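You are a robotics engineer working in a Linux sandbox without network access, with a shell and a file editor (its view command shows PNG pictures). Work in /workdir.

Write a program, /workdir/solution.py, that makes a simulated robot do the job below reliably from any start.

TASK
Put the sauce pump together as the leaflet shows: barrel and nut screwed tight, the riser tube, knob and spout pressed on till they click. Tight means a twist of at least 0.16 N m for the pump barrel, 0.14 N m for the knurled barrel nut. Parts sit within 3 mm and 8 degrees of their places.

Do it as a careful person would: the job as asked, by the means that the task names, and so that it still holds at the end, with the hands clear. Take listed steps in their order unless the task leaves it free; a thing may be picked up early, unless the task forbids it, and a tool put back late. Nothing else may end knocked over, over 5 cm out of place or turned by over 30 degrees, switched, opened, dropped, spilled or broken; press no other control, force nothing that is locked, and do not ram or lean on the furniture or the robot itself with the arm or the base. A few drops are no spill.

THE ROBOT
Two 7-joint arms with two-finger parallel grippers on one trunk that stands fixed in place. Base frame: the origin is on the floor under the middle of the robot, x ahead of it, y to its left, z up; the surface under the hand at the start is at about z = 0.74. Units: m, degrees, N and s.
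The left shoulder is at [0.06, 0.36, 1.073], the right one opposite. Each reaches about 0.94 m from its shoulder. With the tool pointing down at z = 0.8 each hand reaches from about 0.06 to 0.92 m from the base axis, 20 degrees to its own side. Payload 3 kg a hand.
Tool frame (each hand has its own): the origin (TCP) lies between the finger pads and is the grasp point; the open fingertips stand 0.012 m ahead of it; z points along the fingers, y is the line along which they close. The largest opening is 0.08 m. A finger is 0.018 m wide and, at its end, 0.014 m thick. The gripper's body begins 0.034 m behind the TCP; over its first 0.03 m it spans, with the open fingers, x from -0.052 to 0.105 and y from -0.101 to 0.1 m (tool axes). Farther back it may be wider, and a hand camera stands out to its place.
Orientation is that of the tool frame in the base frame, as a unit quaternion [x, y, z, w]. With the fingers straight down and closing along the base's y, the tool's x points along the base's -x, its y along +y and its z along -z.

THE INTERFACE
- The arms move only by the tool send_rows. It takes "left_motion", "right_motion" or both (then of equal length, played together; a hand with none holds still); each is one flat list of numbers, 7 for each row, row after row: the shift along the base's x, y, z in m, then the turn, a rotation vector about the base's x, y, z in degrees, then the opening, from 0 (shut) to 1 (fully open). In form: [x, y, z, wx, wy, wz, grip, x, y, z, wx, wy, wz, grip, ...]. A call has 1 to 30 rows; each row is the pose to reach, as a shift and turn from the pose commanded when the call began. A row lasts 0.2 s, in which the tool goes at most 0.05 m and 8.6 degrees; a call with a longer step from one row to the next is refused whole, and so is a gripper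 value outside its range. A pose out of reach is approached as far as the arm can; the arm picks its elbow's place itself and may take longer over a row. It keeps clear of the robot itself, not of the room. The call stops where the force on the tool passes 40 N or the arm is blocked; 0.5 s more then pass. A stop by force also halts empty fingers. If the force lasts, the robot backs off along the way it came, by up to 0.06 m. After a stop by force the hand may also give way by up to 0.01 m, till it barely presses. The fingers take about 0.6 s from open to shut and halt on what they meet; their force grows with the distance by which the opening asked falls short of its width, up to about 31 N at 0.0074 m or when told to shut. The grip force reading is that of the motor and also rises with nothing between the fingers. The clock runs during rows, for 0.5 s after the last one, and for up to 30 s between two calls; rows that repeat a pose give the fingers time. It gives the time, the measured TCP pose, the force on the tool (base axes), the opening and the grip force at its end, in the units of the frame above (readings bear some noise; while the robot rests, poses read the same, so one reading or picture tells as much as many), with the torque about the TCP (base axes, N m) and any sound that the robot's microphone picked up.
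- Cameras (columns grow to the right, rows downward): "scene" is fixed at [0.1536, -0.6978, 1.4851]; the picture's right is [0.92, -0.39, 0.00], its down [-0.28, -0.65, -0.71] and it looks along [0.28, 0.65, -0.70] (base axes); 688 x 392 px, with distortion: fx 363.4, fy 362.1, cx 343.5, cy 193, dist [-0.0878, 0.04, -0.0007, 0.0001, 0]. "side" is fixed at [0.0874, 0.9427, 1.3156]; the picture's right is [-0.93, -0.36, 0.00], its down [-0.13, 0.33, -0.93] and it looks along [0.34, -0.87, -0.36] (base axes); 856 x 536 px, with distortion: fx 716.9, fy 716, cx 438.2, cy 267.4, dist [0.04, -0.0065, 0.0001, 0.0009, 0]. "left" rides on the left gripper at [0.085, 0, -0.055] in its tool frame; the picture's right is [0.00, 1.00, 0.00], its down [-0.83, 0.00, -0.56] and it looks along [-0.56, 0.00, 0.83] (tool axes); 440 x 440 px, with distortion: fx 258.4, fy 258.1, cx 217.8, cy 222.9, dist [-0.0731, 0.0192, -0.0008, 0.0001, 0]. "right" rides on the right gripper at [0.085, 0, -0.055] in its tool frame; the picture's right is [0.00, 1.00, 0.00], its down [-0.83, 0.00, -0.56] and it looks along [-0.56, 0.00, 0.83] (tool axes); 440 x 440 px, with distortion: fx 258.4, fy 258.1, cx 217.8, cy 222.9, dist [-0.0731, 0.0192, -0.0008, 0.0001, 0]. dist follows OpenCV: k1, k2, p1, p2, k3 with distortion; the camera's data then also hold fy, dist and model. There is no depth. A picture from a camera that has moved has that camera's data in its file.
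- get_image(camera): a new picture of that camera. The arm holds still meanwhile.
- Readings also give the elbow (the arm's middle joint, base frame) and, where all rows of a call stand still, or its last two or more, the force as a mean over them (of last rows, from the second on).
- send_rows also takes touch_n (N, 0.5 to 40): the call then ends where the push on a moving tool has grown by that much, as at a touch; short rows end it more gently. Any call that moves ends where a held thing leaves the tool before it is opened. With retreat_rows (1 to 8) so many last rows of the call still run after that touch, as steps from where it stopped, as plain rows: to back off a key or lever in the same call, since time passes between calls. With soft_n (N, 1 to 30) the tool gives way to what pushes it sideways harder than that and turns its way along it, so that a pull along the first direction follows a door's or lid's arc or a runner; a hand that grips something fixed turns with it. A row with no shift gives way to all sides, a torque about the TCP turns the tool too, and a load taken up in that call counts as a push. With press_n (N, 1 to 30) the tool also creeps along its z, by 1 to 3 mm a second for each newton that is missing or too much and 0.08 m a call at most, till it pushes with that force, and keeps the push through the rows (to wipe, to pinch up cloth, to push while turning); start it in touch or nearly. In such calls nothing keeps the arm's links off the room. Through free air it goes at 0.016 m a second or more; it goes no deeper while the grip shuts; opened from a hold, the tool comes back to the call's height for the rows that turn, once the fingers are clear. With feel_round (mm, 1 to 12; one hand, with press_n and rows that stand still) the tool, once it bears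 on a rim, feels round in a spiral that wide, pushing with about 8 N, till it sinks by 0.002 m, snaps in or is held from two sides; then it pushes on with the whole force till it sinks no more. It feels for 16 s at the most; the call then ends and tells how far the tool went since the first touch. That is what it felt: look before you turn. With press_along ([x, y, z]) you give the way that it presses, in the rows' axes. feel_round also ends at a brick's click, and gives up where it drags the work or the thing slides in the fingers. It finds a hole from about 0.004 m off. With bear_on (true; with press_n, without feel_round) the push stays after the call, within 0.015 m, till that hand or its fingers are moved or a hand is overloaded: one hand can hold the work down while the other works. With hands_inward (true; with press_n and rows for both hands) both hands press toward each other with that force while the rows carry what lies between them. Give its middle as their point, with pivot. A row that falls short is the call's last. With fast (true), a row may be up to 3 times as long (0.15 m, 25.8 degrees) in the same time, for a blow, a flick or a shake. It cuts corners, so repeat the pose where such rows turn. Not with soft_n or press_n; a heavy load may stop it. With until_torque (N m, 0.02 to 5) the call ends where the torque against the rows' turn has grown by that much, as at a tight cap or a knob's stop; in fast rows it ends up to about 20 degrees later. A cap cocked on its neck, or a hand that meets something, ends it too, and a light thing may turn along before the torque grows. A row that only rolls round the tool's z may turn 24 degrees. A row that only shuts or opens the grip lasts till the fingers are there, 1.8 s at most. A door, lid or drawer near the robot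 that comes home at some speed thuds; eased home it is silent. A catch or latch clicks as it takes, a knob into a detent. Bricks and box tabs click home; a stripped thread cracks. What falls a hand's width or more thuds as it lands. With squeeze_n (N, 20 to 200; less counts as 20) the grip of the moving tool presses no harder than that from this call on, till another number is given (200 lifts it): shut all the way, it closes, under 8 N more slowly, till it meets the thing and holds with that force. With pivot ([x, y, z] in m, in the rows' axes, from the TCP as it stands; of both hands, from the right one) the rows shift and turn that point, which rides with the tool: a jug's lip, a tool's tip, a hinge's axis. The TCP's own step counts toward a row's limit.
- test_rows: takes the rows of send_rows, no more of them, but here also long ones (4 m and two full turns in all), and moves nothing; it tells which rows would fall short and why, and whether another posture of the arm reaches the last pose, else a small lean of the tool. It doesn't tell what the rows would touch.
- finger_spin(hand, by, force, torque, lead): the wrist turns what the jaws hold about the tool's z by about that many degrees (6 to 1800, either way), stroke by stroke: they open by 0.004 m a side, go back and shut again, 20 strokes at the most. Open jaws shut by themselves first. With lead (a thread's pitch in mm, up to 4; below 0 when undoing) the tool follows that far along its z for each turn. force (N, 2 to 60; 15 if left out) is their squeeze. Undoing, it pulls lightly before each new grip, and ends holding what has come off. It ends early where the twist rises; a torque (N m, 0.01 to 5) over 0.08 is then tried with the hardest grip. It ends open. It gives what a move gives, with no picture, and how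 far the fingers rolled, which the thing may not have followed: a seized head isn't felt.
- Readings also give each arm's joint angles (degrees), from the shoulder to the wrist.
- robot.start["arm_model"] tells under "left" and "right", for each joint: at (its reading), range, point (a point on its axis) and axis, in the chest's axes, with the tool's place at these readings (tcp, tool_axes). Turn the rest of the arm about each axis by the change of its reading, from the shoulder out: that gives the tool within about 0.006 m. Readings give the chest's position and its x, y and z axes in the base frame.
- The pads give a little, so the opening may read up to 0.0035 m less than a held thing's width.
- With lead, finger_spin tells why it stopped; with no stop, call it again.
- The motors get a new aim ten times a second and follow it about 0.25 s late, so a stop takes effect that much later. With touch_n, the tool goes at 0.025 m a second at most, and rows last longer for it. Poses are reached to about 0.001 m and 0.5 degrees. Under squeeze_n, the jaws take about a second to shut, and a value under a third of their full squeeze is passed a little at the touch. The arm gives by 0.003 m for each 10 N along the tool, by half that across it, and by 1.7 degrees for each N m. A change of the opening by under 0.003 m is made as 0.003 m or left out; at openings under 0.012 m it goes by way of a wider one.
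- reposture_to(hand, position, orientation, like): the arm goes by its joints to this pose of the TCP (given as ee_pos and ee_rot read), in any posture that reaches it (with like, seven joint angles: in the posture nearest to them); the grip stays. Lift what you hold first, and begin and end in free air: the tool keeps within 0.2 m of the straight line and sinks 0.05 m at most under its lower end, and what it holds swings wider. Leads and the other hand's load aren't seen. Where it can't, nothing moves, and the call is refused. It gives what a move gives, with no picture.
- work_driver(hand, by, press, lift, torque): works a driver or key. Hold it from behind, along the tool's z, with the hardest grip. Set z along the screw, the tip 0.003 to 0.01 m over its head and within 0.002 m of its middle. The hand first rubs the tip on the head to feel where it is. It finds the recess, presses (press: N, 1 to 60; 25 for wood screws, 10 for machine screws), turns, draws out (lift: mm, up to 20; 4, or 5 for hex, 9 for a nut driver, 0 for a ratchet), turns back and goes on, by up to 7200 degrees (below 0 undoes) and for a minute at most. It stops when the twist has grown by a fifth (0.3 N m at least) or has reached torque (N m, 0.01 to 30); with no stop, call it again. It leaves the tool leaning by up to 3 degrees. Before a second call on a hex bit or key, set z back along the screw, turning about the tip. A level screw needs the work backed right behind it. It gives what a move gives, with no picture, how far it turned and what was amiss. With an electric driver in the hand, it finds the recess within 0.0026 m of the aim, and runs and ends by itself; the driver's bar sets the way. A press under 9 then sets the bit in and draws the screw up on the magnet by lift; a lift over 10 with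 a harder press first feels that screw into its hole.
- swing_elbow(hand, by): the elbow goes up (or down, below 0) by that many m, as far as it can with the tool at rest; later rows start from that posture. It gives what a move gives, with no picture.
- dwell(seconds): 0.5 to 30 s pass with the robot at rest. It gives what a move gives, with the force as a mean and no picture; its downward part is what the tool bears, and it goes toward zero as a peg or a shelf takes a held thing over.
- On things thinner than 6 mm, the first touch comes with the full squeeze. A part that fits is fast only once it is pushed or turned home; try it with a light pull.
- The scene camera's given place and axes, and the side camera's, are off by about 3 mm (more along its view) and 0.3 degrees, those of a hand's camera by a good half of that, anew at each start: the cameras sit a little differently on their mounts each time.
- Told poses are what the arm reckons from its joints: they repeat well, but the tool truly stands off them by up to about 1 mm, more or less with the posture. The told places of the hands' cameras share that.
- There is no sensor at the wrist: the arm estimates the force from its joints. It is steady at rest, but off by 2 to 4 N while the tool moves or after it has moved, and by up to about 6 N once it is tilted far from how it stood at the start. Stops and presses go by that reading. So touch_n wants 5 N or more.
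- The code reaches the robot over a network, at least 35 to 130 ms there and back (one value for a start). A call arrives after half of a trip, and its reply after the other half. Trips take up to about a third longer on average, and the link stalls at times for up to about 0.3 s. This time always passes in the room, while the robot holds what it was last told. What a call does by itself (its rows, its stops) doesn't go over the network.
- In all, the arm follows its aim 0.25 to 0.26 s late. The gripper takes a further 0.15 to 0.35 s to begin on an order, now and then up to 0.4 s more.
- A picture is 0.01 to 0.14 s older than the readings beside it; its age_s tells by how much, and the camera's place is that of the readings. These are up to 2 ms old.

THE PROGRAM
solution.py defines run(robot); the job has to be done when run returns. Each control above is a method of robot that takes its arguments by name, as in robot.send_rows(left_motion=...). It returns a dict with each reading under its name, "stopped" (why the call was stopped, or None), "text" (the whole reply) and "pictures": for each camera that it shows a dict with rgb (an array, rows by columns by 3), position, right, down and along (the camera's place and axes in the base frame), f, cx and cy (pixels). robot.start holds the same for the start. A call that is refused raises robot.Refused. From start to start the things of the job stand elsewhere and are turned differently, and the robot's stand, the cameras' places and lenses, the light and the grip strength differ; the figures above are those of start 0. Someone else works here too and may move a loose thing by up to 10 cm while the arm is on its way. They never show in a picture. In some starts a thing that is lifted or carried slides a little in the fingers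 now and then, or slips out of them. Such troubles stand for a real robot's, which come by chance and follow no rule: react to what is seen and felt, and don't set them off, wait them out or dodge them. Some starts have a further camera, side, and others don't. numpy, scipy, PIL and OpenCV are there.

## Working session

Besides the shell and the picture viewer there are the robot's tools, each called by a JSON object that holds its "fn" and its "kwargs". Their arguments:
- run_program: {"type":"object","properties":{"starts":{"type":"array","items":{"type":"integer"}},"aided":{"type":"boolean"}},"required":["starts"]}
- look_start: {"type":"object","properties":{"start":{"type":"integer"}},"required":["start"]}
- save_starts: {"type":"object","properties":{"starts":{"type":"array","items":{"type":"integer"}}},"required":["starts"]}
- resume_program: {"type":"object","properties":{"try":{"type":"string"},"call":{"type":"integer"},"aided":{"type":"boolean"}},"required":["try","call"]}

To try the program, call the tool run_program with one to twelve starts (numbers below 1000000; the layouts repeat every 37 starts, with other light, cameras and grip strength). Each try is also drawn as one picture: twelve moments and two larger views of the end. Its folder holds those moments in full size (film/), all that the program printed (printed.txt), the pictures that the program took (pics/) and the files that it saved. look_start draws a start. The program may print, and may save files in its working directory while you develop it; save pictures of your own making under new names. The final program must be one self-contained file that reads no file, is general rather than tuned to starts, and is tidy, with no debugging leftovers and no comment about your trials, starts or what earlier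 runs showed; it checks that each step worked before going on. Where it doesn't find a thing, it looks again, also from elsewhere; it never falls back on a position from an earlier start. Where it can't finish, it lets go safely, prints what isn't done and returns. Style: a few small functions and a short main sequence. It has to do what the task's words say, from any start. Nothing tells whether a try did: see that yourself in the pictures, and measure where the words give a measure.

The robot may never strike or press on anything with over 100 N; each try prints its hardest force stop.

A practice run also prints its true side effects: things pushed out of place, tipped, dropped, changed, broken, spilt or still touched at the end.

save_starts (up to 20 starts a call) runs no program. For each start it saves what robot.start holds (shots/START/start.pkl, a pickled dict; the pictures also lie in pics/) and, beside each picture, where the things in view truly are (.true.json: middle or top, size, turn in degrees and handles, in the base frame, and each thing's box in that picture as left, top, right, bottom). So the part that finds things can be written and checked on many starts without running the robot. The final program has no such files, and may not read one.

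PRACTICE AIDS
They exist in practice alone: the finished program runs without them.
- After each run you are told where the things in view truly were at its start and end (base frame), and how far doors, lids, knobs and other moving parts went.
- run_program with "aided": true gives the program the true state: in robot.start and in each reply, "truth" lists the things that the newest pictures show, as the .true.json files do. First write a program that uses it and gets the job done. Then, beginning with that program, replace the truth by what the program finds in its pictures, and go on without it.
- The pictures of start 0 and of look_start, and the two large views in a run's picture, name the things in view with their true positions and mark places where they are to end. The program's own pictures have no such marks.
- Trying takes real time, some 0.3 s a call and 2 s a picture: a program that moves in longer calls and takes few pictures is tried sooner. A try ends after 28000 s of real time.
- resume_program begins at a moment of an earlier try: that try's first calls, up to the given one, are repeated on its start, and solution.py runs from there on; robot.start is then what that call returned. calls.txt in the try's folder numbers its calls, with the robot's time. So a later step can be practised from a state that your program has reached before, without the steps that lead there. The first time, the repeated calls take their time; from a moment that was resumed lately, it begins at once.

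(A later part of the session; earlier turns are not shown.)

```bash
cd /workdir; cat src/60_grasps.py src/70_steps.py src/90_main.py
```

```text
# ---------------------------------------------------------------- choosing grasps
# A handle is a round stretch of a part that the jaws can close on (or open into). The tool may spin round it, be pitched
# from along it to across it, and stand back from it. A grasp that is pitched across can't set the part in; it serves to hand it over.

Handle = collections.namedtuple("Handle", "frame width pitches backs spins inside", defaults=(None, None))
Grasp = collections.namedtuple("Grasp", "pose frame width ready shut final cost")
ALONG, ASLANT, ACROSS = (0, 15, -15), (0, 15, -15, 30, -30, 42, -42, 54, -54), (90, -90, 72, -72, 108, -108)
STANDOFF = 0.04


def up_by(millimetres, y=0):
    return shift(0, y * MM, millimetres * MM)


HANDLES = {
    "large ball": [Handle(up_by(11), 22, (0,), (8,))],
    "small ball": [Handle(up_by(8), 16, (0,), (8,))],
    "seal": [Handle(up_by(5), 3, (0,), (12,), inside=(0, 7))],
    "barrel": [Handle(up_by(81), 40, ALONG, (6,)), Handle(up_by(35), 40, ACROSS, (0, 4))],
    "riser": [Handle(up_by(112), 22, ALONG, (0,)), *(Handle(up_by(z), 22, ACROSS, (1, 4, 7)) for z in (55, 30))],
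    "lid": [Handle(up_by(8, -29), 70.5, (0,), (8,), (90, 270), (60, 80))],
    "spring": [Handle(up_by(44), 31.5, ALONG, (6,)), Handle(up_by(15), 31.5, ACROSS, (0, 4))],
    "plunger": [Handle(up_by(85), 13.6, ALONG, (3,)), *(Handle(up_by(z), 13.6, ACROSS, (2, 5, 8)) for z in (45, 30))],
    "nut": [Handle(up_by(9), 49.6, ASLANT, (7, 9))],
    "yellow collar": [Handle(up_by(6), 29.4, ASLANT, (8.5, 10.5))],
    "green collar": [Handle(up_by(6), 29.4, ASLANT, (8.5, 10.5))],
    "knob": [Handle(up_by(9), 37.5, ASLANT, (8, 10))],
    "spout": [Handle(up_by(18), 23.6, ALONG, (7,), (0, 180, 12, -12, 168, 192)),
              *(Handle(up_by(20.1) @ shift(x=-11 * MM) @ turn(y=-82) @ up_by(z), 11.2, ACROSS, (4, 6.5, 9)) for z in (50, 40))],
}


def grasps_of(name, pose):
    """All grasps of a part that lies in that pose, in the part's frame."""
    for handle in HANDLES[name]:
        level = np.degrees(np.arctan2(*(pose @ handle.frame)[2, 1::-1]))
        openings = [handle.inside] if handle.inside else [(handle.width + room, 0) for room in (16, 8)]
        for spin, pitch, back, (ready, shut) in itertools.product(handle.spins or level + np.arange(0, 360, 15), handle.pitches, handle.backs, openings):
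            frame, final = handle.frame @ turn(z=spin), abs(pitch) < 60
            cost = (abs(pitch) / 10 if final else 5 + abs(abs(pitch) - 90) / 40) + (back - handle.backs[0]) / 3 + 1.5 * (ready < openings[0][0])
            yield Grasp(frame @ turn(y=-pitch) @ DOWN @ up_by(-back), frame, handle.width * MM, ready * MM, shut * MM, final, cost)


def loose_opening(grasp):
    """The opening that lets the part go."""
    return grasp.ready if grasp.shut else grasp.width + 6 * MM


def standing_off(tool, distance=STANDOFF):
    return tool @ shift(z=-distance)


def unlike_each_other(options, count):
    """The cheapest of the options (cost, hand, tool pose, ...), leaving out those much like a cheaper one."""
    taken = []
    for option in sorted((option for option in options if option[0] < np.inf), key=lambda option: option[0]):
        if all(option[1] is not hand or np.linalg.norm(rotation_vector(option[2] @ inverse(tool))) > 12 for hand, tool in taken):
            taken.append((option[1], option[2]))
            yield option[1:]
            if len(taken) == count:
                return


def setting_in(name, place, hold):
    """The tool's pose at the end of setting a part in, before any turning."""
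    tool = shift(z=THREAD_LENGTH * (name in SCREWED)) @ place @ inverse(hold)
    return shift(z=max(0, TABLE_Z + PLACES[name].lowest * MM - tool[2, 3])) @ tool


def hovering(scene, name, tool, hold):
    """That pose raised till the part is just over its mate."""
    return shift(z=top_of(*mate_of(scene, name)) + 12 * MM - (tool @ hold)[2, 3]) @ tool


def settings(hand, name, grasp, hold):
    """The turns about its own axis with which the hand may set the part in, each with the tool's pose, the easiest first."""
    scene, options = hand.scene, []
    for spin in [turn(z=spin) for spin in range(0, 1 if name in KEYED else 360, 15)]:
        tool = setting_in(name, scene.place(name) @ spin, hold)
        cost = hand.strain(tool) + crowding(tool, max(loose_opening(grasp), grasp.width), scene.bodies(name))
        options.append((cost, hand, tool, spin))
    return [(spin, tool) for _, tool, spin in unlike_each_other(options, 8)]


def meetings(giver, taker, name, held, hold):
    """The giver's poses and the taker's grasps for handing a part over, the easiest first."""
    giving, options = [(PALM + fingers(held.ready), np.eye(4))], []
    for grasp in grasps_of(name, hold):
        taken = hold @ grasp.pose
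        cost = grasp.cost + crowding(taken, grasp.ready, giving) if grasp.final and grasp.cost < 1.6 else np.inf
        if cost == np.inf or name in KEYED and not settings(taker, name, grasp, inverse(grasp.pose)):
            continue
        for slew, spin in itertools.product((0, 30, -30), range(0, 360, 20)):
            toward = carry(turn(z=slew), (0, -giver.sign, 0))
            pose = turn(*toward * spin) @ swing(UP - taken[:3, 2], toward)
            if max(pose[2, 2], (pose @ taken)[2, 2]) < 0.1:
                lowest = min(carry(tool, PALM_SKIN[::10])[:, 2].min() for tool in (pose, pose @ taken))
                pose = shift(0.58, 0, giver.scene.level() - min(lowest, -0.08)) @ pose
                askew = sum(abs(tool[0, 2] - 0.15) for tool in (pose, pose @ taken))
                options.append((cost + giver.strain(pose) + taker.strain(pose @ taken) + 2 * askew, taker, pose @ taken, pose, grasp))
    return [(pose, grasp) for _, _, pose, grasp in unlike_each_other(options, 12)]


def choose_pick(cell, name):
    """The hand, tool pose and grasp for picking a part up so that it can then be set in."""
    scene, options = cell.scene, []
    found, bodies = scene.poses[name], scene.bodies(name)
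    for pose in [found] + [found @ about(middle_of(SHAPES[name]), DOWN)] * (name in ALIKE_AT_BOTH_ENDS):
        for grasp in grasps_of(name, pose):
            tool = pose @ grasp.pose
            if angle(tool[:3, 2], -UP) < 50:
                cost = grasp.cost + crowding(tool, grasp.ready, bodies)
                options += [(cost + hand.strain(tool) + 4 * (hand is not cell.nearer(tool[:3, 3])), hand, tool, grasp) for hand in cell.hands]
    for hand, tool, grasp in unlike_each_other(options, 25):
        hold = inverse(grasp.pose)
        if crowding(standing_off(tool), grasp.ready, bodies) < np.inf:
            onward = settings(hand, name, grasp, hold) if grasp.final else meetings(hand, cell.other(hand), name, grasp, hold)
            if onward and cell.use(hand).reaches(standing_off(tool), tool):
                return hand, tool, grasp
    raise Trouble(f"there is no way to grasp the {name}")


def choose_stroke(cell, name):
    """The hand and the tool poses of the longest stroke that turns a screwed part clockwise, and the opening for the way back."""
    handle, place = HANDLES[name][0], shift(z=THREAD_LENGTH / 2) @ cell.scene.place(name)
    grip = up_by(91) @ DOWN if name == "barrel" else up_by(15) @ turn(y=44) @ DOWN @ up_by(-6)
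    opening, bodies = (handle.width + 9) * MM, cell.scene.bodies(name)
    tools = [place @ turn(z=-spin) @ grip for spin in range(0, 360, 6)]
    costs = [crowding(tool, opening, bodies) for tool in tools]
    for count in (36, 24, 18, 12):
        options = []
        for hand, first in itertools.product(cell.hands, range(0, len(tools), 2)):
            arc = np.arange(first, first + count) % len(tools)
            stroke = [shift(z=-THREAD_PITCH * step / len(tools)) @ tools[index] for step, index in enumerate(arc)]
            cost = np.mean([costs[index] + hand.strain(tools[index]) for index in arc]) + 0.5 * (hand is not cell.active)
            options.append((cost, hand, stroke[0], stroke))
        for hand, _, stroke in unlike_each_other(options, 8):
            if cell.use(hand).reaches(standing_off(stroke[0]), *stroke[::4], stroke[-1], *stroke[::-4]):
                return hand, stroke, opening
    raise Trouble(f"there is no way to turn the {name}")


# ---------------------------------------------------------------- handling parts

def take(hand, name, tool, grasp):
    """Goes in from standing off, and grips."""
    hand.settle(standing_off(tool, 0.025))
    sink = 3 * MM * (name == "seal")
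    left = hand.creep(standing_off(tool, -sink))
    if left < sink + 2.5 * MM:
        hand.jaws(grasp.shut)
        if hand.grips() and abs(hand.read("gripper_width") - grasp.width) < 3 * MM:
            hand.part, hand.grasp = name, grasp
            hand.hold = shift(*(inverse(hand.pose) @ tool)[:3, 3] * (1, 0, 1)) @ inverse(grasp.pose)
            return
    width = hand.read("gripper_width")
    hand.jaws(grasp.ready)
    hand.creep(standing_off(tool))
    raise Trouble(f"the {hand.side} hand missed the {name}: {left / MM:.0f} mm short, {width / MM:.0f} mm open")


def measure_hold(hand, picture):
    """Fits the held part to a picture of the hand's own camera."""
    if hand.part not in (*BALLS, "seal"):
        pose = hand.pose @ hand.hold
        slack = leeway(1.5, 1.5, 1, 4) * (1, 0.1, 1, 0.1, 1, 1)
        fitted, share = fit(SHAPES[hand.part], pose, [picture], slack, reaches=COARSE[2:], pivot=pose @ hand.grasp.frame)
        if share > 0.2:
            hand.hold = inverse(hand.pose) @ fitted


def pick(cell, name, trusting):
    """Finds a part and lifts it; gives the hand that holds it. A part that was seen standing may be trusted to be there."""
    scene = cell.scene
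    pictures = [] if trusting and name in scene.poses and scene.poses[name][2, 2] > 0.999 else locate(cell, name)
    hand, tool, grasp = choose_pick(cell, name)
    if name == "lid":
        study(cell, hand)
    hand.opening = grasp.ready
    cell.use(hand).travel(standing_off(tool))
    before, picture = scene.poses[name], hand.look()
    pose, share = scene.refine(name, before, [picture], COARSE[2:])
    if pictures:
        pose = scene.refine(name, before, [*pictures, picture])[0]
    point = carry(inverse(before), tool[:3, 3])
    correction = carry(pose, point) - tool[:3, 3]
    if share < GLIMPSED or np.linalg.norm(correction) > 5 * MM:
        raise Trouble(f"the {name} is not where it was")
    take(hand, name, shift(*correction) @ tool, grasp)
    del scene.poses[name]
    hand.move(shift(z=0.05) @ hand.aim, step=0.01)
    measure_hold(hand, hand.look())
    return hand


def meet(cell, giver, taker):
    """Holds the part out where the other hand can reach it; gives that hand's grasp."""
    for pose, grasp in meetings(cell.use(giver), taker, giver.part, giver.grasp, giver.hold):
        if giver.reaches(pose):
            giver.travel(pose)
            tool = pose @ giver.hold @ grasp.pose
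            if taker.reaches(standing_off(tool, 0.1), tool):
                return grasp
    name = giver.part
    put_down(cell, giver)
    raise Trouble(f"the {name} can't be handed over as it is held")


def hand_over(cell, giver):
    """Passes the part to the other hand, which takes it from its top end."""
    name, taker = giver.part, cell.other(giver)
    grasp = meet(cell, giver, taker)
    measure_hold(giver, giver.look())
    held = giver.pose @ giver.hold
    taker.opening = grasp.ready
    taker.move(*taker.corners(taker.aim, standing_off(held @ grasp.pose, 0.1)), standing_off(held @ grasp.pose))
    seen = fit(SHAPES[name], held, [taker.look()], leeway(1.5, 1.5, 1, 1), [(PALM + fingers(giver.grasp.width), giver.pose)], COARSE[2:])[0]
    try:
        take(taker, name, seen @ grasp.pose, grasp)
    except Trouble:
        taker.move(standing_off(taker.aim, 0.06))
        raise
    giver.release(giver.grasp.ready)
    giver.move(standing_off(giver.aim, 0.08))
    measure_hold(cell.use(taker), taker.look())
    return taker


def put_down(cell, hand):
    """Lays what the hand holds on the freest spot of its board."""
    scene, name = cell.scene, hand.part
    board = scene.poses[list(BOARDS)[hand.sign < 0]]
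    spots = carry(board, [(x, y, 0.013) for x in np.linspace(-0.1, 0.1, 9) for y in np.linspace(-0.06, 0.06, 5)])
    taken = cKDTree(np.vstack([carry(pose, skin_of(solids, 10 * MM)) for solids, pose in scene.screens() if solids]))
    spot = spots[taken.query(spots)[0].argmax()]
    tool = tool_at(*spot, yaw=cell.use(hand).easy_yaw(spot))
    tool[2, 3] += spot[2] - carry(tool, hand.skin())[:, 2].min()
    hand.travel(shift(z=0.03) @ tool)
    hand.creep(shift(z=-0.02) @ tool)
    scene.poses[name] = hand.pose @ hand.hold
    hand.release(hand.grasp.ready)
    hand.move(shift(z=0.05) @ hand.aim)


def lower(hand, name, goal):
    """Lowers the part to the goal, feeling for the way in where it lands on a rim; tells whether it got there."""
    beyond = 0 if PLACES[name].lowest else 5 * MM
    for feeling in (True, False):
        left = hand.creep(shift(z=goal[2, 3] - beyond - hand.aim[2, 3]) @ hand.aim) - beyond
        if left > 3.5 * MM and feeling:
            hand.follow([hand.aim] * 3, press_n=10, feel_round=3, press_along=[0, 0, -1])
        if hand.pose[2, 3] - goal[2, 3] < 3.5 * MM:
            return not beyond or left > -4 * MM
    return False


def press(hand, clicks):
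    """Pushes the held part down till one more click has been heard; tells whether it has."""
    rest = hand.read("contact_force")[2]
    for _ in range(12):
        if hand.link.clicks > clicks or hand.read("contact_force")[2] > rest + 31:
            break
        hand.follow([shift(z=-1.2 * MM) @ hand.aim] * 2)
    hand.follow([shift(z=hand.pose[2, 3] - hand.aim[2, 3]) @ hand.aim] * 2)
    return hand.link.clicks > clicks


def set_in(cell, hand):
    """Carries the held part to the assembly, sets it in and lets go."""
    scene, name, clicks = cell.scene, hand.part, cell.link.clicks
    for spin, tool in settings(cell.use(hand), name, hand.grasp, hand.hold):
        if hand.reaches(hovering(scene, name, tool, hand.hold), tool):
            break
    else:
        put_down(cell, hand)
        raise Trouble(f"the {name} can't be set in as it is held")
    hand.travel(hovering(scene, name, tool, hand.hold))
    picture = hand.look()
    measure_hold(hand, picture)
    if name != "lid" and not measure_block(scene, [picture], [(SHAPES[name], hand.pose @ hand.hold)]):
        raise Trouble("the block is not where it was")
    goal = setting_in(name, scene.place(name) @ spin, hand.hold)
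    above = hovering(scene, name, goal, hand.hold)
    hand.settle(above)
    if not lower(hand, name, goal) or name in PRESSED and not press(hand, clicks):
        height = hand.pose[2, 3] - goal[2, 3]
        hand.creep(shift(z=above[2, 3] - hand.aim[2, 3]) @ hand.aim)
        raise Trouble(f"the {name} did not go home; it stayed {height / MM:.0f} mm above its place")
    hand.release(loose_opening(hand.grasp))
    scene.poses[name] = scene.place(name)
    hand.move(shift(z=0.03) @ hand.aim, step=0.015)


def push_home(cell, name):
    """Presses on a part that stands loose in its place, with the shut fingertips."""
    scene, hand = cell.scene, cell.active
    top = np.r_[scene.place(name)[:2, 3], top_of(SHAPES[name], scene.place(name)) + 12 * MM]
    tool = min((tool_at(*top, yaw=yaw) for yaw in range(0, 360, 15)), key=lambda tool: hand.strain(tool) + crowding(tool, 0, scene.bodies(name)))
    hand.opening = 0
    hand.travel(standing_off(tool, 0.02))
    hand.creep(shift(z=-4 * MM) @ tool)
    clicked = press(hand, cell.link.clicks)
    hand.move(standing_off(tool, 0.02))
    if not clicked:
        raise Trouble(f"the {name} did not click")


def screw(cell, name):
    """Turns a part clockwise, stroke by stroke, till it takes a firm twist."""
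    hand, stroke, opening = choose_stroke(cell, name)
    hand.opening = opening
    hand.travel(standing_off(stroke[0]))
    if hand.creep(stroke[0]) > 3 * MM:
        raise Trouble(f"something is in the way at the {name}")
    twist, axis = 0, cell.scene.place(name)[:3, 3]
    for _ in range(int(1.5 * THREAD_LENGTH / THREAD_PITCH * 60 / (len(stroke) - 3))):
        hand.jaws(0)
        if not hand.grips():
            break
        if hand.follow(stroke[1:-2], until_torque=0.3):
            hand.follow([about(axis, turn(z=-degrees)) @ hand.aim for degrees in (2, 4, 6, 8, 10, 12, 12)])
        loaded = hand.read("wrist_torque")[2]
        hand.jaws(opening)
        twist = loaded - hand.read("wrist_torque")[2]
        if twist > FIRM_TWIST:
            break
        nearest = np.argmax([np.trace(pose[:3, :3].T @ hand.aim[:3, :3]) for pose in stroke])
        hand.follow([*hand.between(hand.aim, stroke[nearest]), *stroke[nearest::-1]])
    hand.jaws(opening)
    hand.move(standing_off(hand.aim))
    if twist <= FIRM_TWIST:
        raise Trouble(f"the {name} did not get tight")


# ---------------------------------------------------------------- the job

def bring(cell, name, trusting):
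    """Gets a part into its place, from wherever it is."""
    hand = next((hand for hand in cell.hands if hand.part), None)
    if hand or "block" not in cell.scene.poses:
        study(cell, cell.other(hand))
    hand = hand or pick(cell, name, trusting)
    set_in(cell, hand if hand.grasp.final else hand_over(cell, hand))


def lies_in_place(cell, name):
    """Whether a part that was let go or lost over the assembly has landed in its place."""
    scene = cell.scene
    near = name in scene.poses and "block" in scene.poses and np.hypot(*(scene.poses[name] - scene.place(name))[:2, 3]) < 0.02
    return near and height_in_place(cell, name) is not None


def install(cell, name):
    """Does one step of the leaflet, and tries again where something goes wrong."""
    scene, clicks = cell.scene, cell.link.clicks
    for attempt in range(TRIES):
        try:
            if not lies_in_place(cell, name):
                bring(cell, name, trusting=attempt == 0)
            if name in SCREWED:
                screw(cell, name)
            if name in PRESSED and cell.link.clicks == clicks:
                push_home(cell, name)
            height = height_in_place(cell, name)
            if height is not None and abs(height) < 3 * MM:
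                scene.mounted[name] = inverse(scene.poses["block"]) @ scene.place(name)
                del scene.poses[name]
                return
            raise Trouble(f"the {name} is not seen in its place")
        except Trouble as trouble:
            print(f"Trying again: {trouble}.")
    raise Trouble(f"the {name} is not in its place after {TRIES} tries")


def clear_away(cell):
    for hand in sorted(cell.hands, key=lambda hand: bool(hand.part)):
        try:
            if hand.part:
                put_down(cell, hand)
            hand.park()
        except Trouble as trouble:
            print(f"While clearing away: {trouble}.")


def run(robot):
    cell = Cell(robot)
    try:
        survey(cell)
        for name in PLACES:
            install(cell, name)
        print("The pump is assembled.")
    except Trouble as trouble:
        print(f"Stopped: {trouble}. Not done:", ", ".join(name for name in PLACES if name not in cell.scene.mounted))
    clear_away(cell)
```

```bash
cd /workdir; cat src/40_scene.py src/30_vision.py dev/debug.py dev/mk.sh
```

```text
# ---------------------------------------------------------------- the scene

class Scene:
    """What is known to be where. Mounted parts are kept in the block's frame and count as a part of it."""

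    def __init__(self):
        self.poses, self.mounted, self.decoys = {"table": shift(z=TABLE_Z)}, {}, collections.defaultdict(list)

    def solids(self, name):
        extra = self.mounted if name == "block" else {}
        return SHAPES[name] + [solid.moved(pose) for part, pose in extra.items() if part not in SUNK for solid in SHAPES[part]]

    def bodies(self, but=None):
        return [(self.solids(name), pose) for name, pose in self.poses.items() if name != but]

    def fixtures(self):
        return [(SHAPES[name], pose) for name, pose in self.poses.items() if name in FIXTURES]

    def parts(self, but=None):
        return [(self.solids(name), pose) for name, pose in self.poses.items() if name != but and name not in FIXTURES]

    def screens(self, but=None):
        """What may hide a part: the other parts and the boards' pegs."""
        return self.parts(but) + [(solids[1:], pose) for solids, pose in self.fixtures()]

    def place(self, name):
        return self.poses["block"] @ shift(0, PLACES[name].y * MM, PLACES[name].z * MM)

    def level(self):
        """A height that is clear of all parts."""
        return max([TABLE_Z + 0.15] + [top_of(*body) for body in self.parts()]) + 0.025

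    def find(self, name, pictures, centre, span):
        """The likeliest pose of a part within the span round the centre, and the share of its edges that show."""
        solids, slack = self.solids(name), slack_of(name)
        masks = self.parts(name) + [(SHAPES["print"], pose) for key, pose in self.poses.items() if key == "leaflet"]
        clues = [Clues(picture, masks, self.fixtures(), COLOURS.get(name)) for picture in pictures]
        seeds = resting_poses(solids, ROLLS[name], clues, centre, span, 90000 if span > 0.1 else 20000)
        if name in self.poses:
            seeds = np.concatenate([seeds, varied(self.poses[name][None], middle_of(solids), 1.5 * slack, 3000)])
        for decoy in self.decoys[name]:
            seeds = seeds[np.linalg.norm((seeds[:, :3] @ np.r_[middle_of(solids), 1] - decoy)[:, :2], axis=1) > 0.04 * (span > 0.1)]
        found = []
        for guess in breed(solids, seeds, clues, slack, self.fixtures()):
            pose, share = self.refine(name, guess, pictures)
            found.append((pose, share, np.mean([clue.rate(sketch_of(solids), pose[None], 1.5)[0] for clue in clues])))
        return max(found, key=lambda entry: entry[1] + entry[2], default=(None, 0, 0))[:2]

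    def refine(self, name, guess, pictures, reaches=FINE):
        """Fits a part; one that stands nearly upright is taken to stand quite so."""
        solids, slack, screens = self.solids(name), slack_of(name) * (1, 1, 0.3, 0.5, 0.5, 1), self.screens(name)
        pose, share = fit(solids, guess, pictures, slack, screens, reaches)
        if name in ALIKE_AT_BOTH_ENDS and pose[2, 2] < 0:
            pose = pose @ about(middle_of(solids), DOWN)
        if 0.1 < angle(pose[:3, 2], UP) < 7:
            upright = about(carry(pose, middle_of(solids)), swing(pose[:3, 2], UP)) @ pose
            upright, upright_share = fit(solids, upright, pictures, slack * (1, 1, 1, 0.002, 0.002, 1), screens)
            if upright_share > 0.9 * share:
                return upright, upright_share
        return pose, share


def slack_of(name):
    """Steps in place and turn that move a thing's edges about equally far."""
    degrees = np.degrees(6 * MM / np.linalg.norm(np.ptp(corners_of(SHAPES[name]), axis=0)))
    on_table = name in ("block", "leaflet")
    return leeway(3, 0.3 if on_table else 3, 0.01 if on_table or name in BALLS else degrees, degrees)


def find_leaflet(pictures, boards):
    """The leaflet stands behind the boards."""
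    middle = np.mean([pose[:3, 3] for _, pose in boards], 0)
    places = middle + (0.25, 0, 0) + RANDOM.uniform(-0.25, 0.25, (100000, 3)) * (1, 1, 0)
    seeds = poses_at(places, np.outer(RANDOM.uniform(-0.5, 0.5, len(places)), UP))
    guesses = breed(SHAPES["leaflet"], seeds, [Clues(picture, boards, []) for picture in pictures], slack_of("leaflet"))
    return best_fit(SHAPES["leaflet"], guesses, pictures, slack_of("leaflet"))


# ---------------------------------------------------------------- seeing

FINE = (2, 2, 1.5, 1, 1, 0.7)
COARSE = (8, 6, 4, 3, 2, 1.5, 1, 1, 0.7)


def edge_points(image):
    """Sub-pixel places, normals and strengths of a colour picture's edges."""
    smooth = cv2.GaussianBlur(np.sqrt(image + 20) * 22, (0, 0), 0.8)
    gx, gy = (cv2.Scharr(smooth, cv2.CV_32F, dx, 1 - dx) / 32 for dx in (1, 0))
    a, b = (gx * gx - gy * gy).mean(2), 2 * (gx * gy).mean(2)
    strength, direction = np.sqrt(np.hypot(a, b)), np.arctan2(b, a) / 2
    nx, ny = np.cos(direction), np.sin(direction)
    v, u = np.indices(strength.shape, np.float32)
    ahead, behind = (cv2.remap(strength, u + s * nx, v + s * ny, cv2.INTER_CUBIC) for s in (1, -1))
    floor = max(1.2, 3 * np.percentile(strength, 35))
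    peak = (strength > floor) & (strength >= ahead) & (strength > behind)
    offset = (ahead - behind)[peak] / (2 * (2 * strength - ahead - behind)[peak])
    normals = np.c_[nx[peak], ny[peak]]
    return np.c_[u[peak], v[peak]] + offset[:, None] * normals, normals, np.minimum(strength[peak] / (2 * floor), 1)


def doubled(normals):
    """Directions with twice the angle, so that opposite ones are alike."""
    return np.stack([normals[..., 0] ** 2 - normals[..., 1] ** 2, 2 * normals[..., 0] * normals[..., 1]], -1)


class Picture:
    """An undistorted picture with its edges and the camera's pose; blockers are bodies in its way."""
    TWIST = 3.0

    def __init__(self, data, pose, blockers=()):
        self.pose, self.blockers = pose, list(blockers)
        self.focal, self.centre = data["f"], np.array([data["cx"], data["cy"]])
        lens = np.array([[data["f"], 0, data["cx"]], [0, data.get("fy", data["f"]), data["cy"]], [0, 0, 1]])
        ideal = np.array([[data["f"], 0, data["cx"]], [0, data["f"], data["cy"]], [0, 0, 1]])
        self.size = np.array(data["rgb"].shape[1::-1])
        maps = cv2.initUndistortRectifyMap(lens, np.array(data.get("dist", np.zeros(5)), float), None, ideal, tuple(self.size), cv2.CV_32FC1)
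        self.image = cv2.remap(data["rgb"].astype(np.float32), *maps, cv2.INTER_CUBIC, borderMode=cv2.BORDER_REPLICATE).clip(0, 255)
        self.points, self.normals, self.strengths = edge_points(self.image)
        self.tree = cKDTree(np.c_[self.points, self.TWIST * doubled(self.normals)])

    def project(self, points):
        local = carry(inverse(self.pose), points)
        return self.focal * local[..., :2] / np.maximum(local[..., 2:], 1e-3) + self.centre

    def shows(self, pixels, margin=3):
        return ((pixels > margin) & (pixels < self.size - 1 - margin)).all(-1)

    def sample(self, layer, points):
        """What a layer over the picture holds where the points are seen, and which of them are in the picture."""
        pixels = self.project(points)
        u, v = np.clip(pixels.round(), 0, self.size - 1).astype(int).T
        return layer[v, u], self.shows(pixels)

    def draw(self, edges):
        """Pixels and picture normals of edges."""
        pixels = self.project(edges[:, :3])
        along = unit(self.project(edges[:, :3] + 1e-4 * edges[:, 3:6]) - pixels)
        return pixels, along[:, ::-1] * (1, -1)

    def edges_of(self, solids, pose, others=()):
        """The edges of a body that this picture should show."""
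        eye = self.pose[:3, 3]
        edges = outline_of(solids, pose, eye)
        edges = edges[self.shows(self.project(edges[:, :3]))]
        return edges[~hidden(edges[:, :3], eye, [(solids, pose), *self.blockers, *others])]

    def cover(self, bodies):
        """The pixels that bodies take up."""
        mask = np.zeros(self.size[::-1], np.uint8)
        for solids, pose in bodies:
            for solid in solids:
                points = carry(pose, solid.skin(10 * MM))
                pixels = self.project(points[carry(inverse(self.pose), points)[:, 2] > 0.02])
                if len(pixels) > 2:
                    cv2.fillConvexPoly(mask, cv2.convexHull(pixels.round().astype(np.int32)), 1)
        return mask

    def colour(self, name):
        """The pixels of that colour, with the bright, pale parts of the picture taken as white."""
        image = cv2.GaussianBlur(self.image, (0, 0), 1) + 4
        pale = image[image[..., 2] < 1.15 * image[..., 0]]
        r, g, b = cv2.split(image / np.median(pale[pale.sum(1) >= np.percentile(pale.sum(1), 65)], 0))
        return {"blue": (b > 1.18 * g) & (b > 1.3 * r), "red": (r > 1.2 * g) & (b > 0.85 * g), "yellow": (b < 0.78 * g) & (r > 0.9 * g) & (g > 0.45),
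                "green": (r < 0.85 * g) & (b < g), "black": (b < 1.3 * r) & (r < 1.15 * g) & (r + g + b < 1.6)}[name]

    def match(self, edges, reach):
        """For each model edge: its normal, how far along it the nearest like edge lies, and a weight."""
        pixels, normals = self.draw(edges)
        _, nearest = self.tree.query(np.c_[pixels, self.TWIST * doubled(normals)])
        offset = self.points[nearest] - pixels
        across = (offset * normals).sum(1)
        aside = np.maximum(np.sqrt(np.maximum((offset ** 2).sum(1) - across ** 2, 0)) - 1, 0)
        skew = 1 - (self.normals[nearest] * normals).sum(1) ** 2
        weight = self.strengths[nearest] * np.exp(-(across ** 2 + aside ** 2) / (2 * reach ** 2) - skew / 0.1)
        return normals, across, weight

    def slopes(self, points, normals):
        """Pixels along the normal for each metre that a point moves."""
        local = carry(inverse(self.pose), points)
        depth = local[:, 2:]
        return self.focal / depth * np.c_[normals, -(normals * local[:, :2]).sum(1, keepdims=True) / depth] @ self.pose[:3, :3].T


def nudge(step):
    return shift(*step[:3]) @ turn(*np.degrees(step[3:]))


def leeway(sideways, up, tilt, spin):
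    """How far a pose may be off, from millimetres and degrees."""
    return np.r_[np.array([sideways, sideways, up]) * MM, np.radians([tilt, tilt, spin])]


def fit(solids, guess, pictures, slack, others=(), reaches=FINE, pivot=None):
    """Moves a model till its edges lie on those of the pictures; gives the pose and the share of edges that do.
    The slack is that of the model's middle, or else of the pivot, along the pivot's axes."""
    pivot = shift(*carry(guess, middle_of(solids))) if pivot is None else pivot
    axes = np.kron(np.eye(2), pivot[:3, :3])
    prior, pose, total = axes @ np.diag(slack ** -2) @ axes.T, guess, np.zeros(6)
    for index, reach in enumerate(reaches):
        if index % 3 == 0:
            own = [carry_edges(inverse(pose), picture.edges_of(solids, pose, others)) for picture in pictures]
        stiffness, pull, middle = prior, -prior @ total, pivot[:3, 3] + total[:3]
        for picture, edges in zip(pictures, own):
            edges = carry_edges(pose, edges)
            normals, across, weight = picture.match(edges, reach)
            slope = picture.slopes(edges[:, :3], normals)
            rows = np.c_[slope, np.cross(edges[:, :3] - middle, slope)]
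            stiffness, pull = stiffness + 0.3 * (rows.T * weight) @ rows, pull + 0.3 * (rows.T * weight) @ across
        step = np.linalg.solve(stiffness, pull)
        pose, total = about(middle, nudge(step)) @ pose, total + step
    return pose, agreement(solids, pose, pictures, others)


def best_fit(solids, guesses, *arguments, **options):
    return max((fit(solids, guess, *arguments, **options) for guess in guesses), key=lambda found: found[1], default=(None, 0))


def agreement(solids, pose, pictures, others=()):
    weights = np.concatenate([picture.match(picture.edges_of(solids, pose, others), 0.8)[2] for picture in pictures])
    return weights.sum() / (len(weights) + 10)


# ======== development only
import pickle, time, traceback, os
TN={'block':'valve block','large ball':'large valve ball','small ball':'small valve ball','seal':'barrel seal','barrel':'pump barrel','riser':'riser tube','lid':'pump lid','spring':'return spring','plunger':'plunger','nut':'knurled barrel nut','knob':'plunger knob','spout':'sauce spout','yellow collar':'portion collar','green collar':'portion collar'}
class D: n=0; truth=[]; events=[]; log=None; cell=None; clock=0; t0=time.time(); depth=0
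def say(*a):
    D.log.write(f'[{D.n} {D.clock:.0f}s {time.time()-D.t0:.0f}r] '+' '.join(str(np.round(x,2)) if isinstance(x,(float,np.ndarray,np.floating)) else str(x) for x in a)+'\n'); D.log.flush()
def vs(n,P):
    if P is None: return 'none'
    c=carry(P,middle_of(SHAPES[n])); l=[t for t in D.truth if t['name']==TN[n]]
    if not l: return f'at {c.round(3)}'
    t=min(l,key=lambda t:np.linalg.norm(c-t['centre']))
    return f"err {((c-t['centre'])*1000).round(1)} tilt {angle(P[:3,2],UP):.1f}/{t['tilt']}"+(f" yaw {wrapped(heading(P)-t['yaw']-90):.1f}" if n in('block','lid') else '')
def event(kind,name,pics,**k):
    s=D.cell.scene
    D.events.append(dict(kind=kind,name=name,n=D.n,pics=[(*p.tag,p.pose.copy()) for p in pics],poses=dict(s.poses),mounted=dict(s.mounted),truth=D.truth,**k))
_call=Link.call
def call(self,control,**a):
    D.n+=1; r=_call(self,control,**a); D.clock=self.readings['clock']
    if r.get('truth'):
        names={t['name'] for t in r['truth']}; D.truth=[t for t in D.truth if t['name'] not in names]+r['truth']
    if control=='test_rows':
        if 'every row' not in r['text']: say('   test:',r['text'][:130].replace('\n',' | '))
    elif control!='get_image':
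        extra=[l[:170] for l in r['text'].split('\n') if not l.startswith(('left','right','chest','clock','stops so far')) and 'changed by as much' not in l]
        if extra: say('   reply:',extra)
    return r
Link.call=call
def wrap(owner,fname,after,before=None):
    f=getattr(owner,fname) if owner else globals()[fname]
    def g(*a,**k):
        b=before(*a,**k) if before else None
        r=f(*a,**k); after(r,b,*a,**k); return r
    setattr(owner,fname,g) if owner else globals().__setitem__(fname,g)
def _look(r,b,h): r.tag=(D.n,h.side,h.read('gripper_width'),h.pose)
wrap(Hand,'look',_look)
def _find(r,b,s,n,pics,c,span): say(' find',n,span,'share',float(r[1]),vs(n,r[0])); event('find',n,pics,centre=c,span=span,result=r)
wrap(Scene,'find',_find)
_fit=fit
def fit(solids,guess,pictures,*a,**k):
    r=_fit(solids,guess,pictures,*a,**k); who=traceback.extract_stack(limit=2)[0].name
    if who in('measure_hold','measure_block','hand_over'):
        n=next((n for n in TN if SHAPES[n] is solids),'block')
        say('  fit',who,n,'share',float(r[1]),'moved',(r[0]-guess)[:3,3]*1000,vs(n,r[0])); event(who,n,pictures,guess=guess,result=r,pivot=k.get('pivot'))
    return r
_best=best_fit
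def best_fit(solids,guesses,pictures,*a,**k):
    r=_best(solids,guesses,pictures,*a,**k); who=traceback.extract_stack(limit=2)[0].name
    if who=='height_in_place':
        n=next(n for n in TN if SHAPES[n] is solids); say('  sits',n,'share',float(r[1]),'off',(r[0]-guesses[0])[:3,3]*1000,vs(n,r[0])); event(who,n,pictures,result=r,guess=guesses[0])
    if who=='find_leaflet': say('  leaflet',float(r[1]))
    return r
_refine=Scene.refine
def refine(s,n,guess,pics,*a):
    r=_refine(s,n,guess,pics,*a); who=traceback.extract_stack(limit=2)[0].name
    if who!='find': say('  refine',who,n,len(pics),'share',float(r[1]),vs(n,r[0])); event('refine',n,pics,guess=guess,result=r)
    return r
Scene.refine=refine
def att(h,T): a,r=h.attitude(T); return f'{h.side} {a[:3].round(3)} lean {a[3:5].round()} roll {r:.0f}'
wrap(None,'choose_pick',lambda r,b,c,n:say(' pick',n,att(r[0],r[1]),'final' if r[2].final else 'PASS','cost',float(r[2].cost),'crowd',float(crowding(r[1],r[2].ready,c.scene.bodies(n)))))
wrap(None,'choose_stroke',lambda r,b,c,n:say(' stroke',n,att(r[0],r[1][0]),len(r[1])))
wrap(None,'meet',lambda r,b,c,g,t:say(' meeting',att(g,g.pose),att(t,g.pose@g.hold@r.pose),r.cost))
wrap(Hand,'creep',lambda r,b,h,g:say('  creep left',float(r*1000),'z',float(h.pose[2,3]*1000),'calls',D.n-b,'F',h.read('contact_force')),lambda *a:D.n)
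wrap(Hand,'jaws',lambda r,b,h,o:say('  jaws',float(o*1000),'->',round(h.read('gripper_width')*1000,1),'Mz',b,h.read('wrist_torque')[2]),lambda h,o:h.read('wrist_torque')[2])
wrap(None,'press',lambda r,b,h,c:say('  press',r,'z',float(h.pose[2,3]*1000)))
wrap(Hand,'calibrate',lambda r,b,h,p:say(' lens',(h.lens-CAMERA[:3,3])*1000))
def _pre_install(c,n):
    say('==',n); pickle.dump(dict(poses=c.scene.poses,mounted=c.scene.mounted,hands=[(h.lens,h.home_joints,h.opening) for h in c.hands]),open(f'state_{D.n}.pkl','wb'))
def _post_install(r,b,c,n): say(' done',n,vs(n,c.scene.place(n)))
wrap(None,'install',_post_install,_pre_install)
_print=print
def print(*a): _print(*a); say('!!',*a)
_Cell=Cell
def Cell(robot):
    D.cell=_Cell(robot); return D.cell
RESUME=None; ONLY=None
_survey=survey
def survey(cell):
    if not RESUME: return _survey(cell)
    st=pickle.load(open(f'/workdir/runs/{RESUME[0]}/state_{RESUME[1]}.pkl','rb')); D.n=RESUME[1]
    cell.scene.poses,cell.scene.mounted=st['poses'],st['mounted']
    for h,v in zip(cell.hands,st['hands']): h.lens,h.home_joints,h.opening=v
_install=install
def install(c,n):
    if n not in c.scene.mounted and (not ONLY or n in ONLY): _install(c,n)
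_run=run
def run(robot):
    D.log=open('log.txt','w'); D.n=0; D.events=[]; D.truth=robot.start.get('truth') or []; D.t0=time.time()
    try: _run(robot)
    finally:
        say('end'); pickle.dump(D.events,open('events.pkl','wb'))
#!/bin/bash
# mk.sh final | mk.sh [python lines appended after the debug layer]
cd /workdir
if [ "$1" = final ]; then cat src/*.py > solution.py; else (cat src/*.py dev/debug.py; for l in "$@"; do echo "$l"; done) > solution.py; fi
python3 -c "exec(compile(open('solution.py').read(),'s','exec'))" && wc -l solution.py
```

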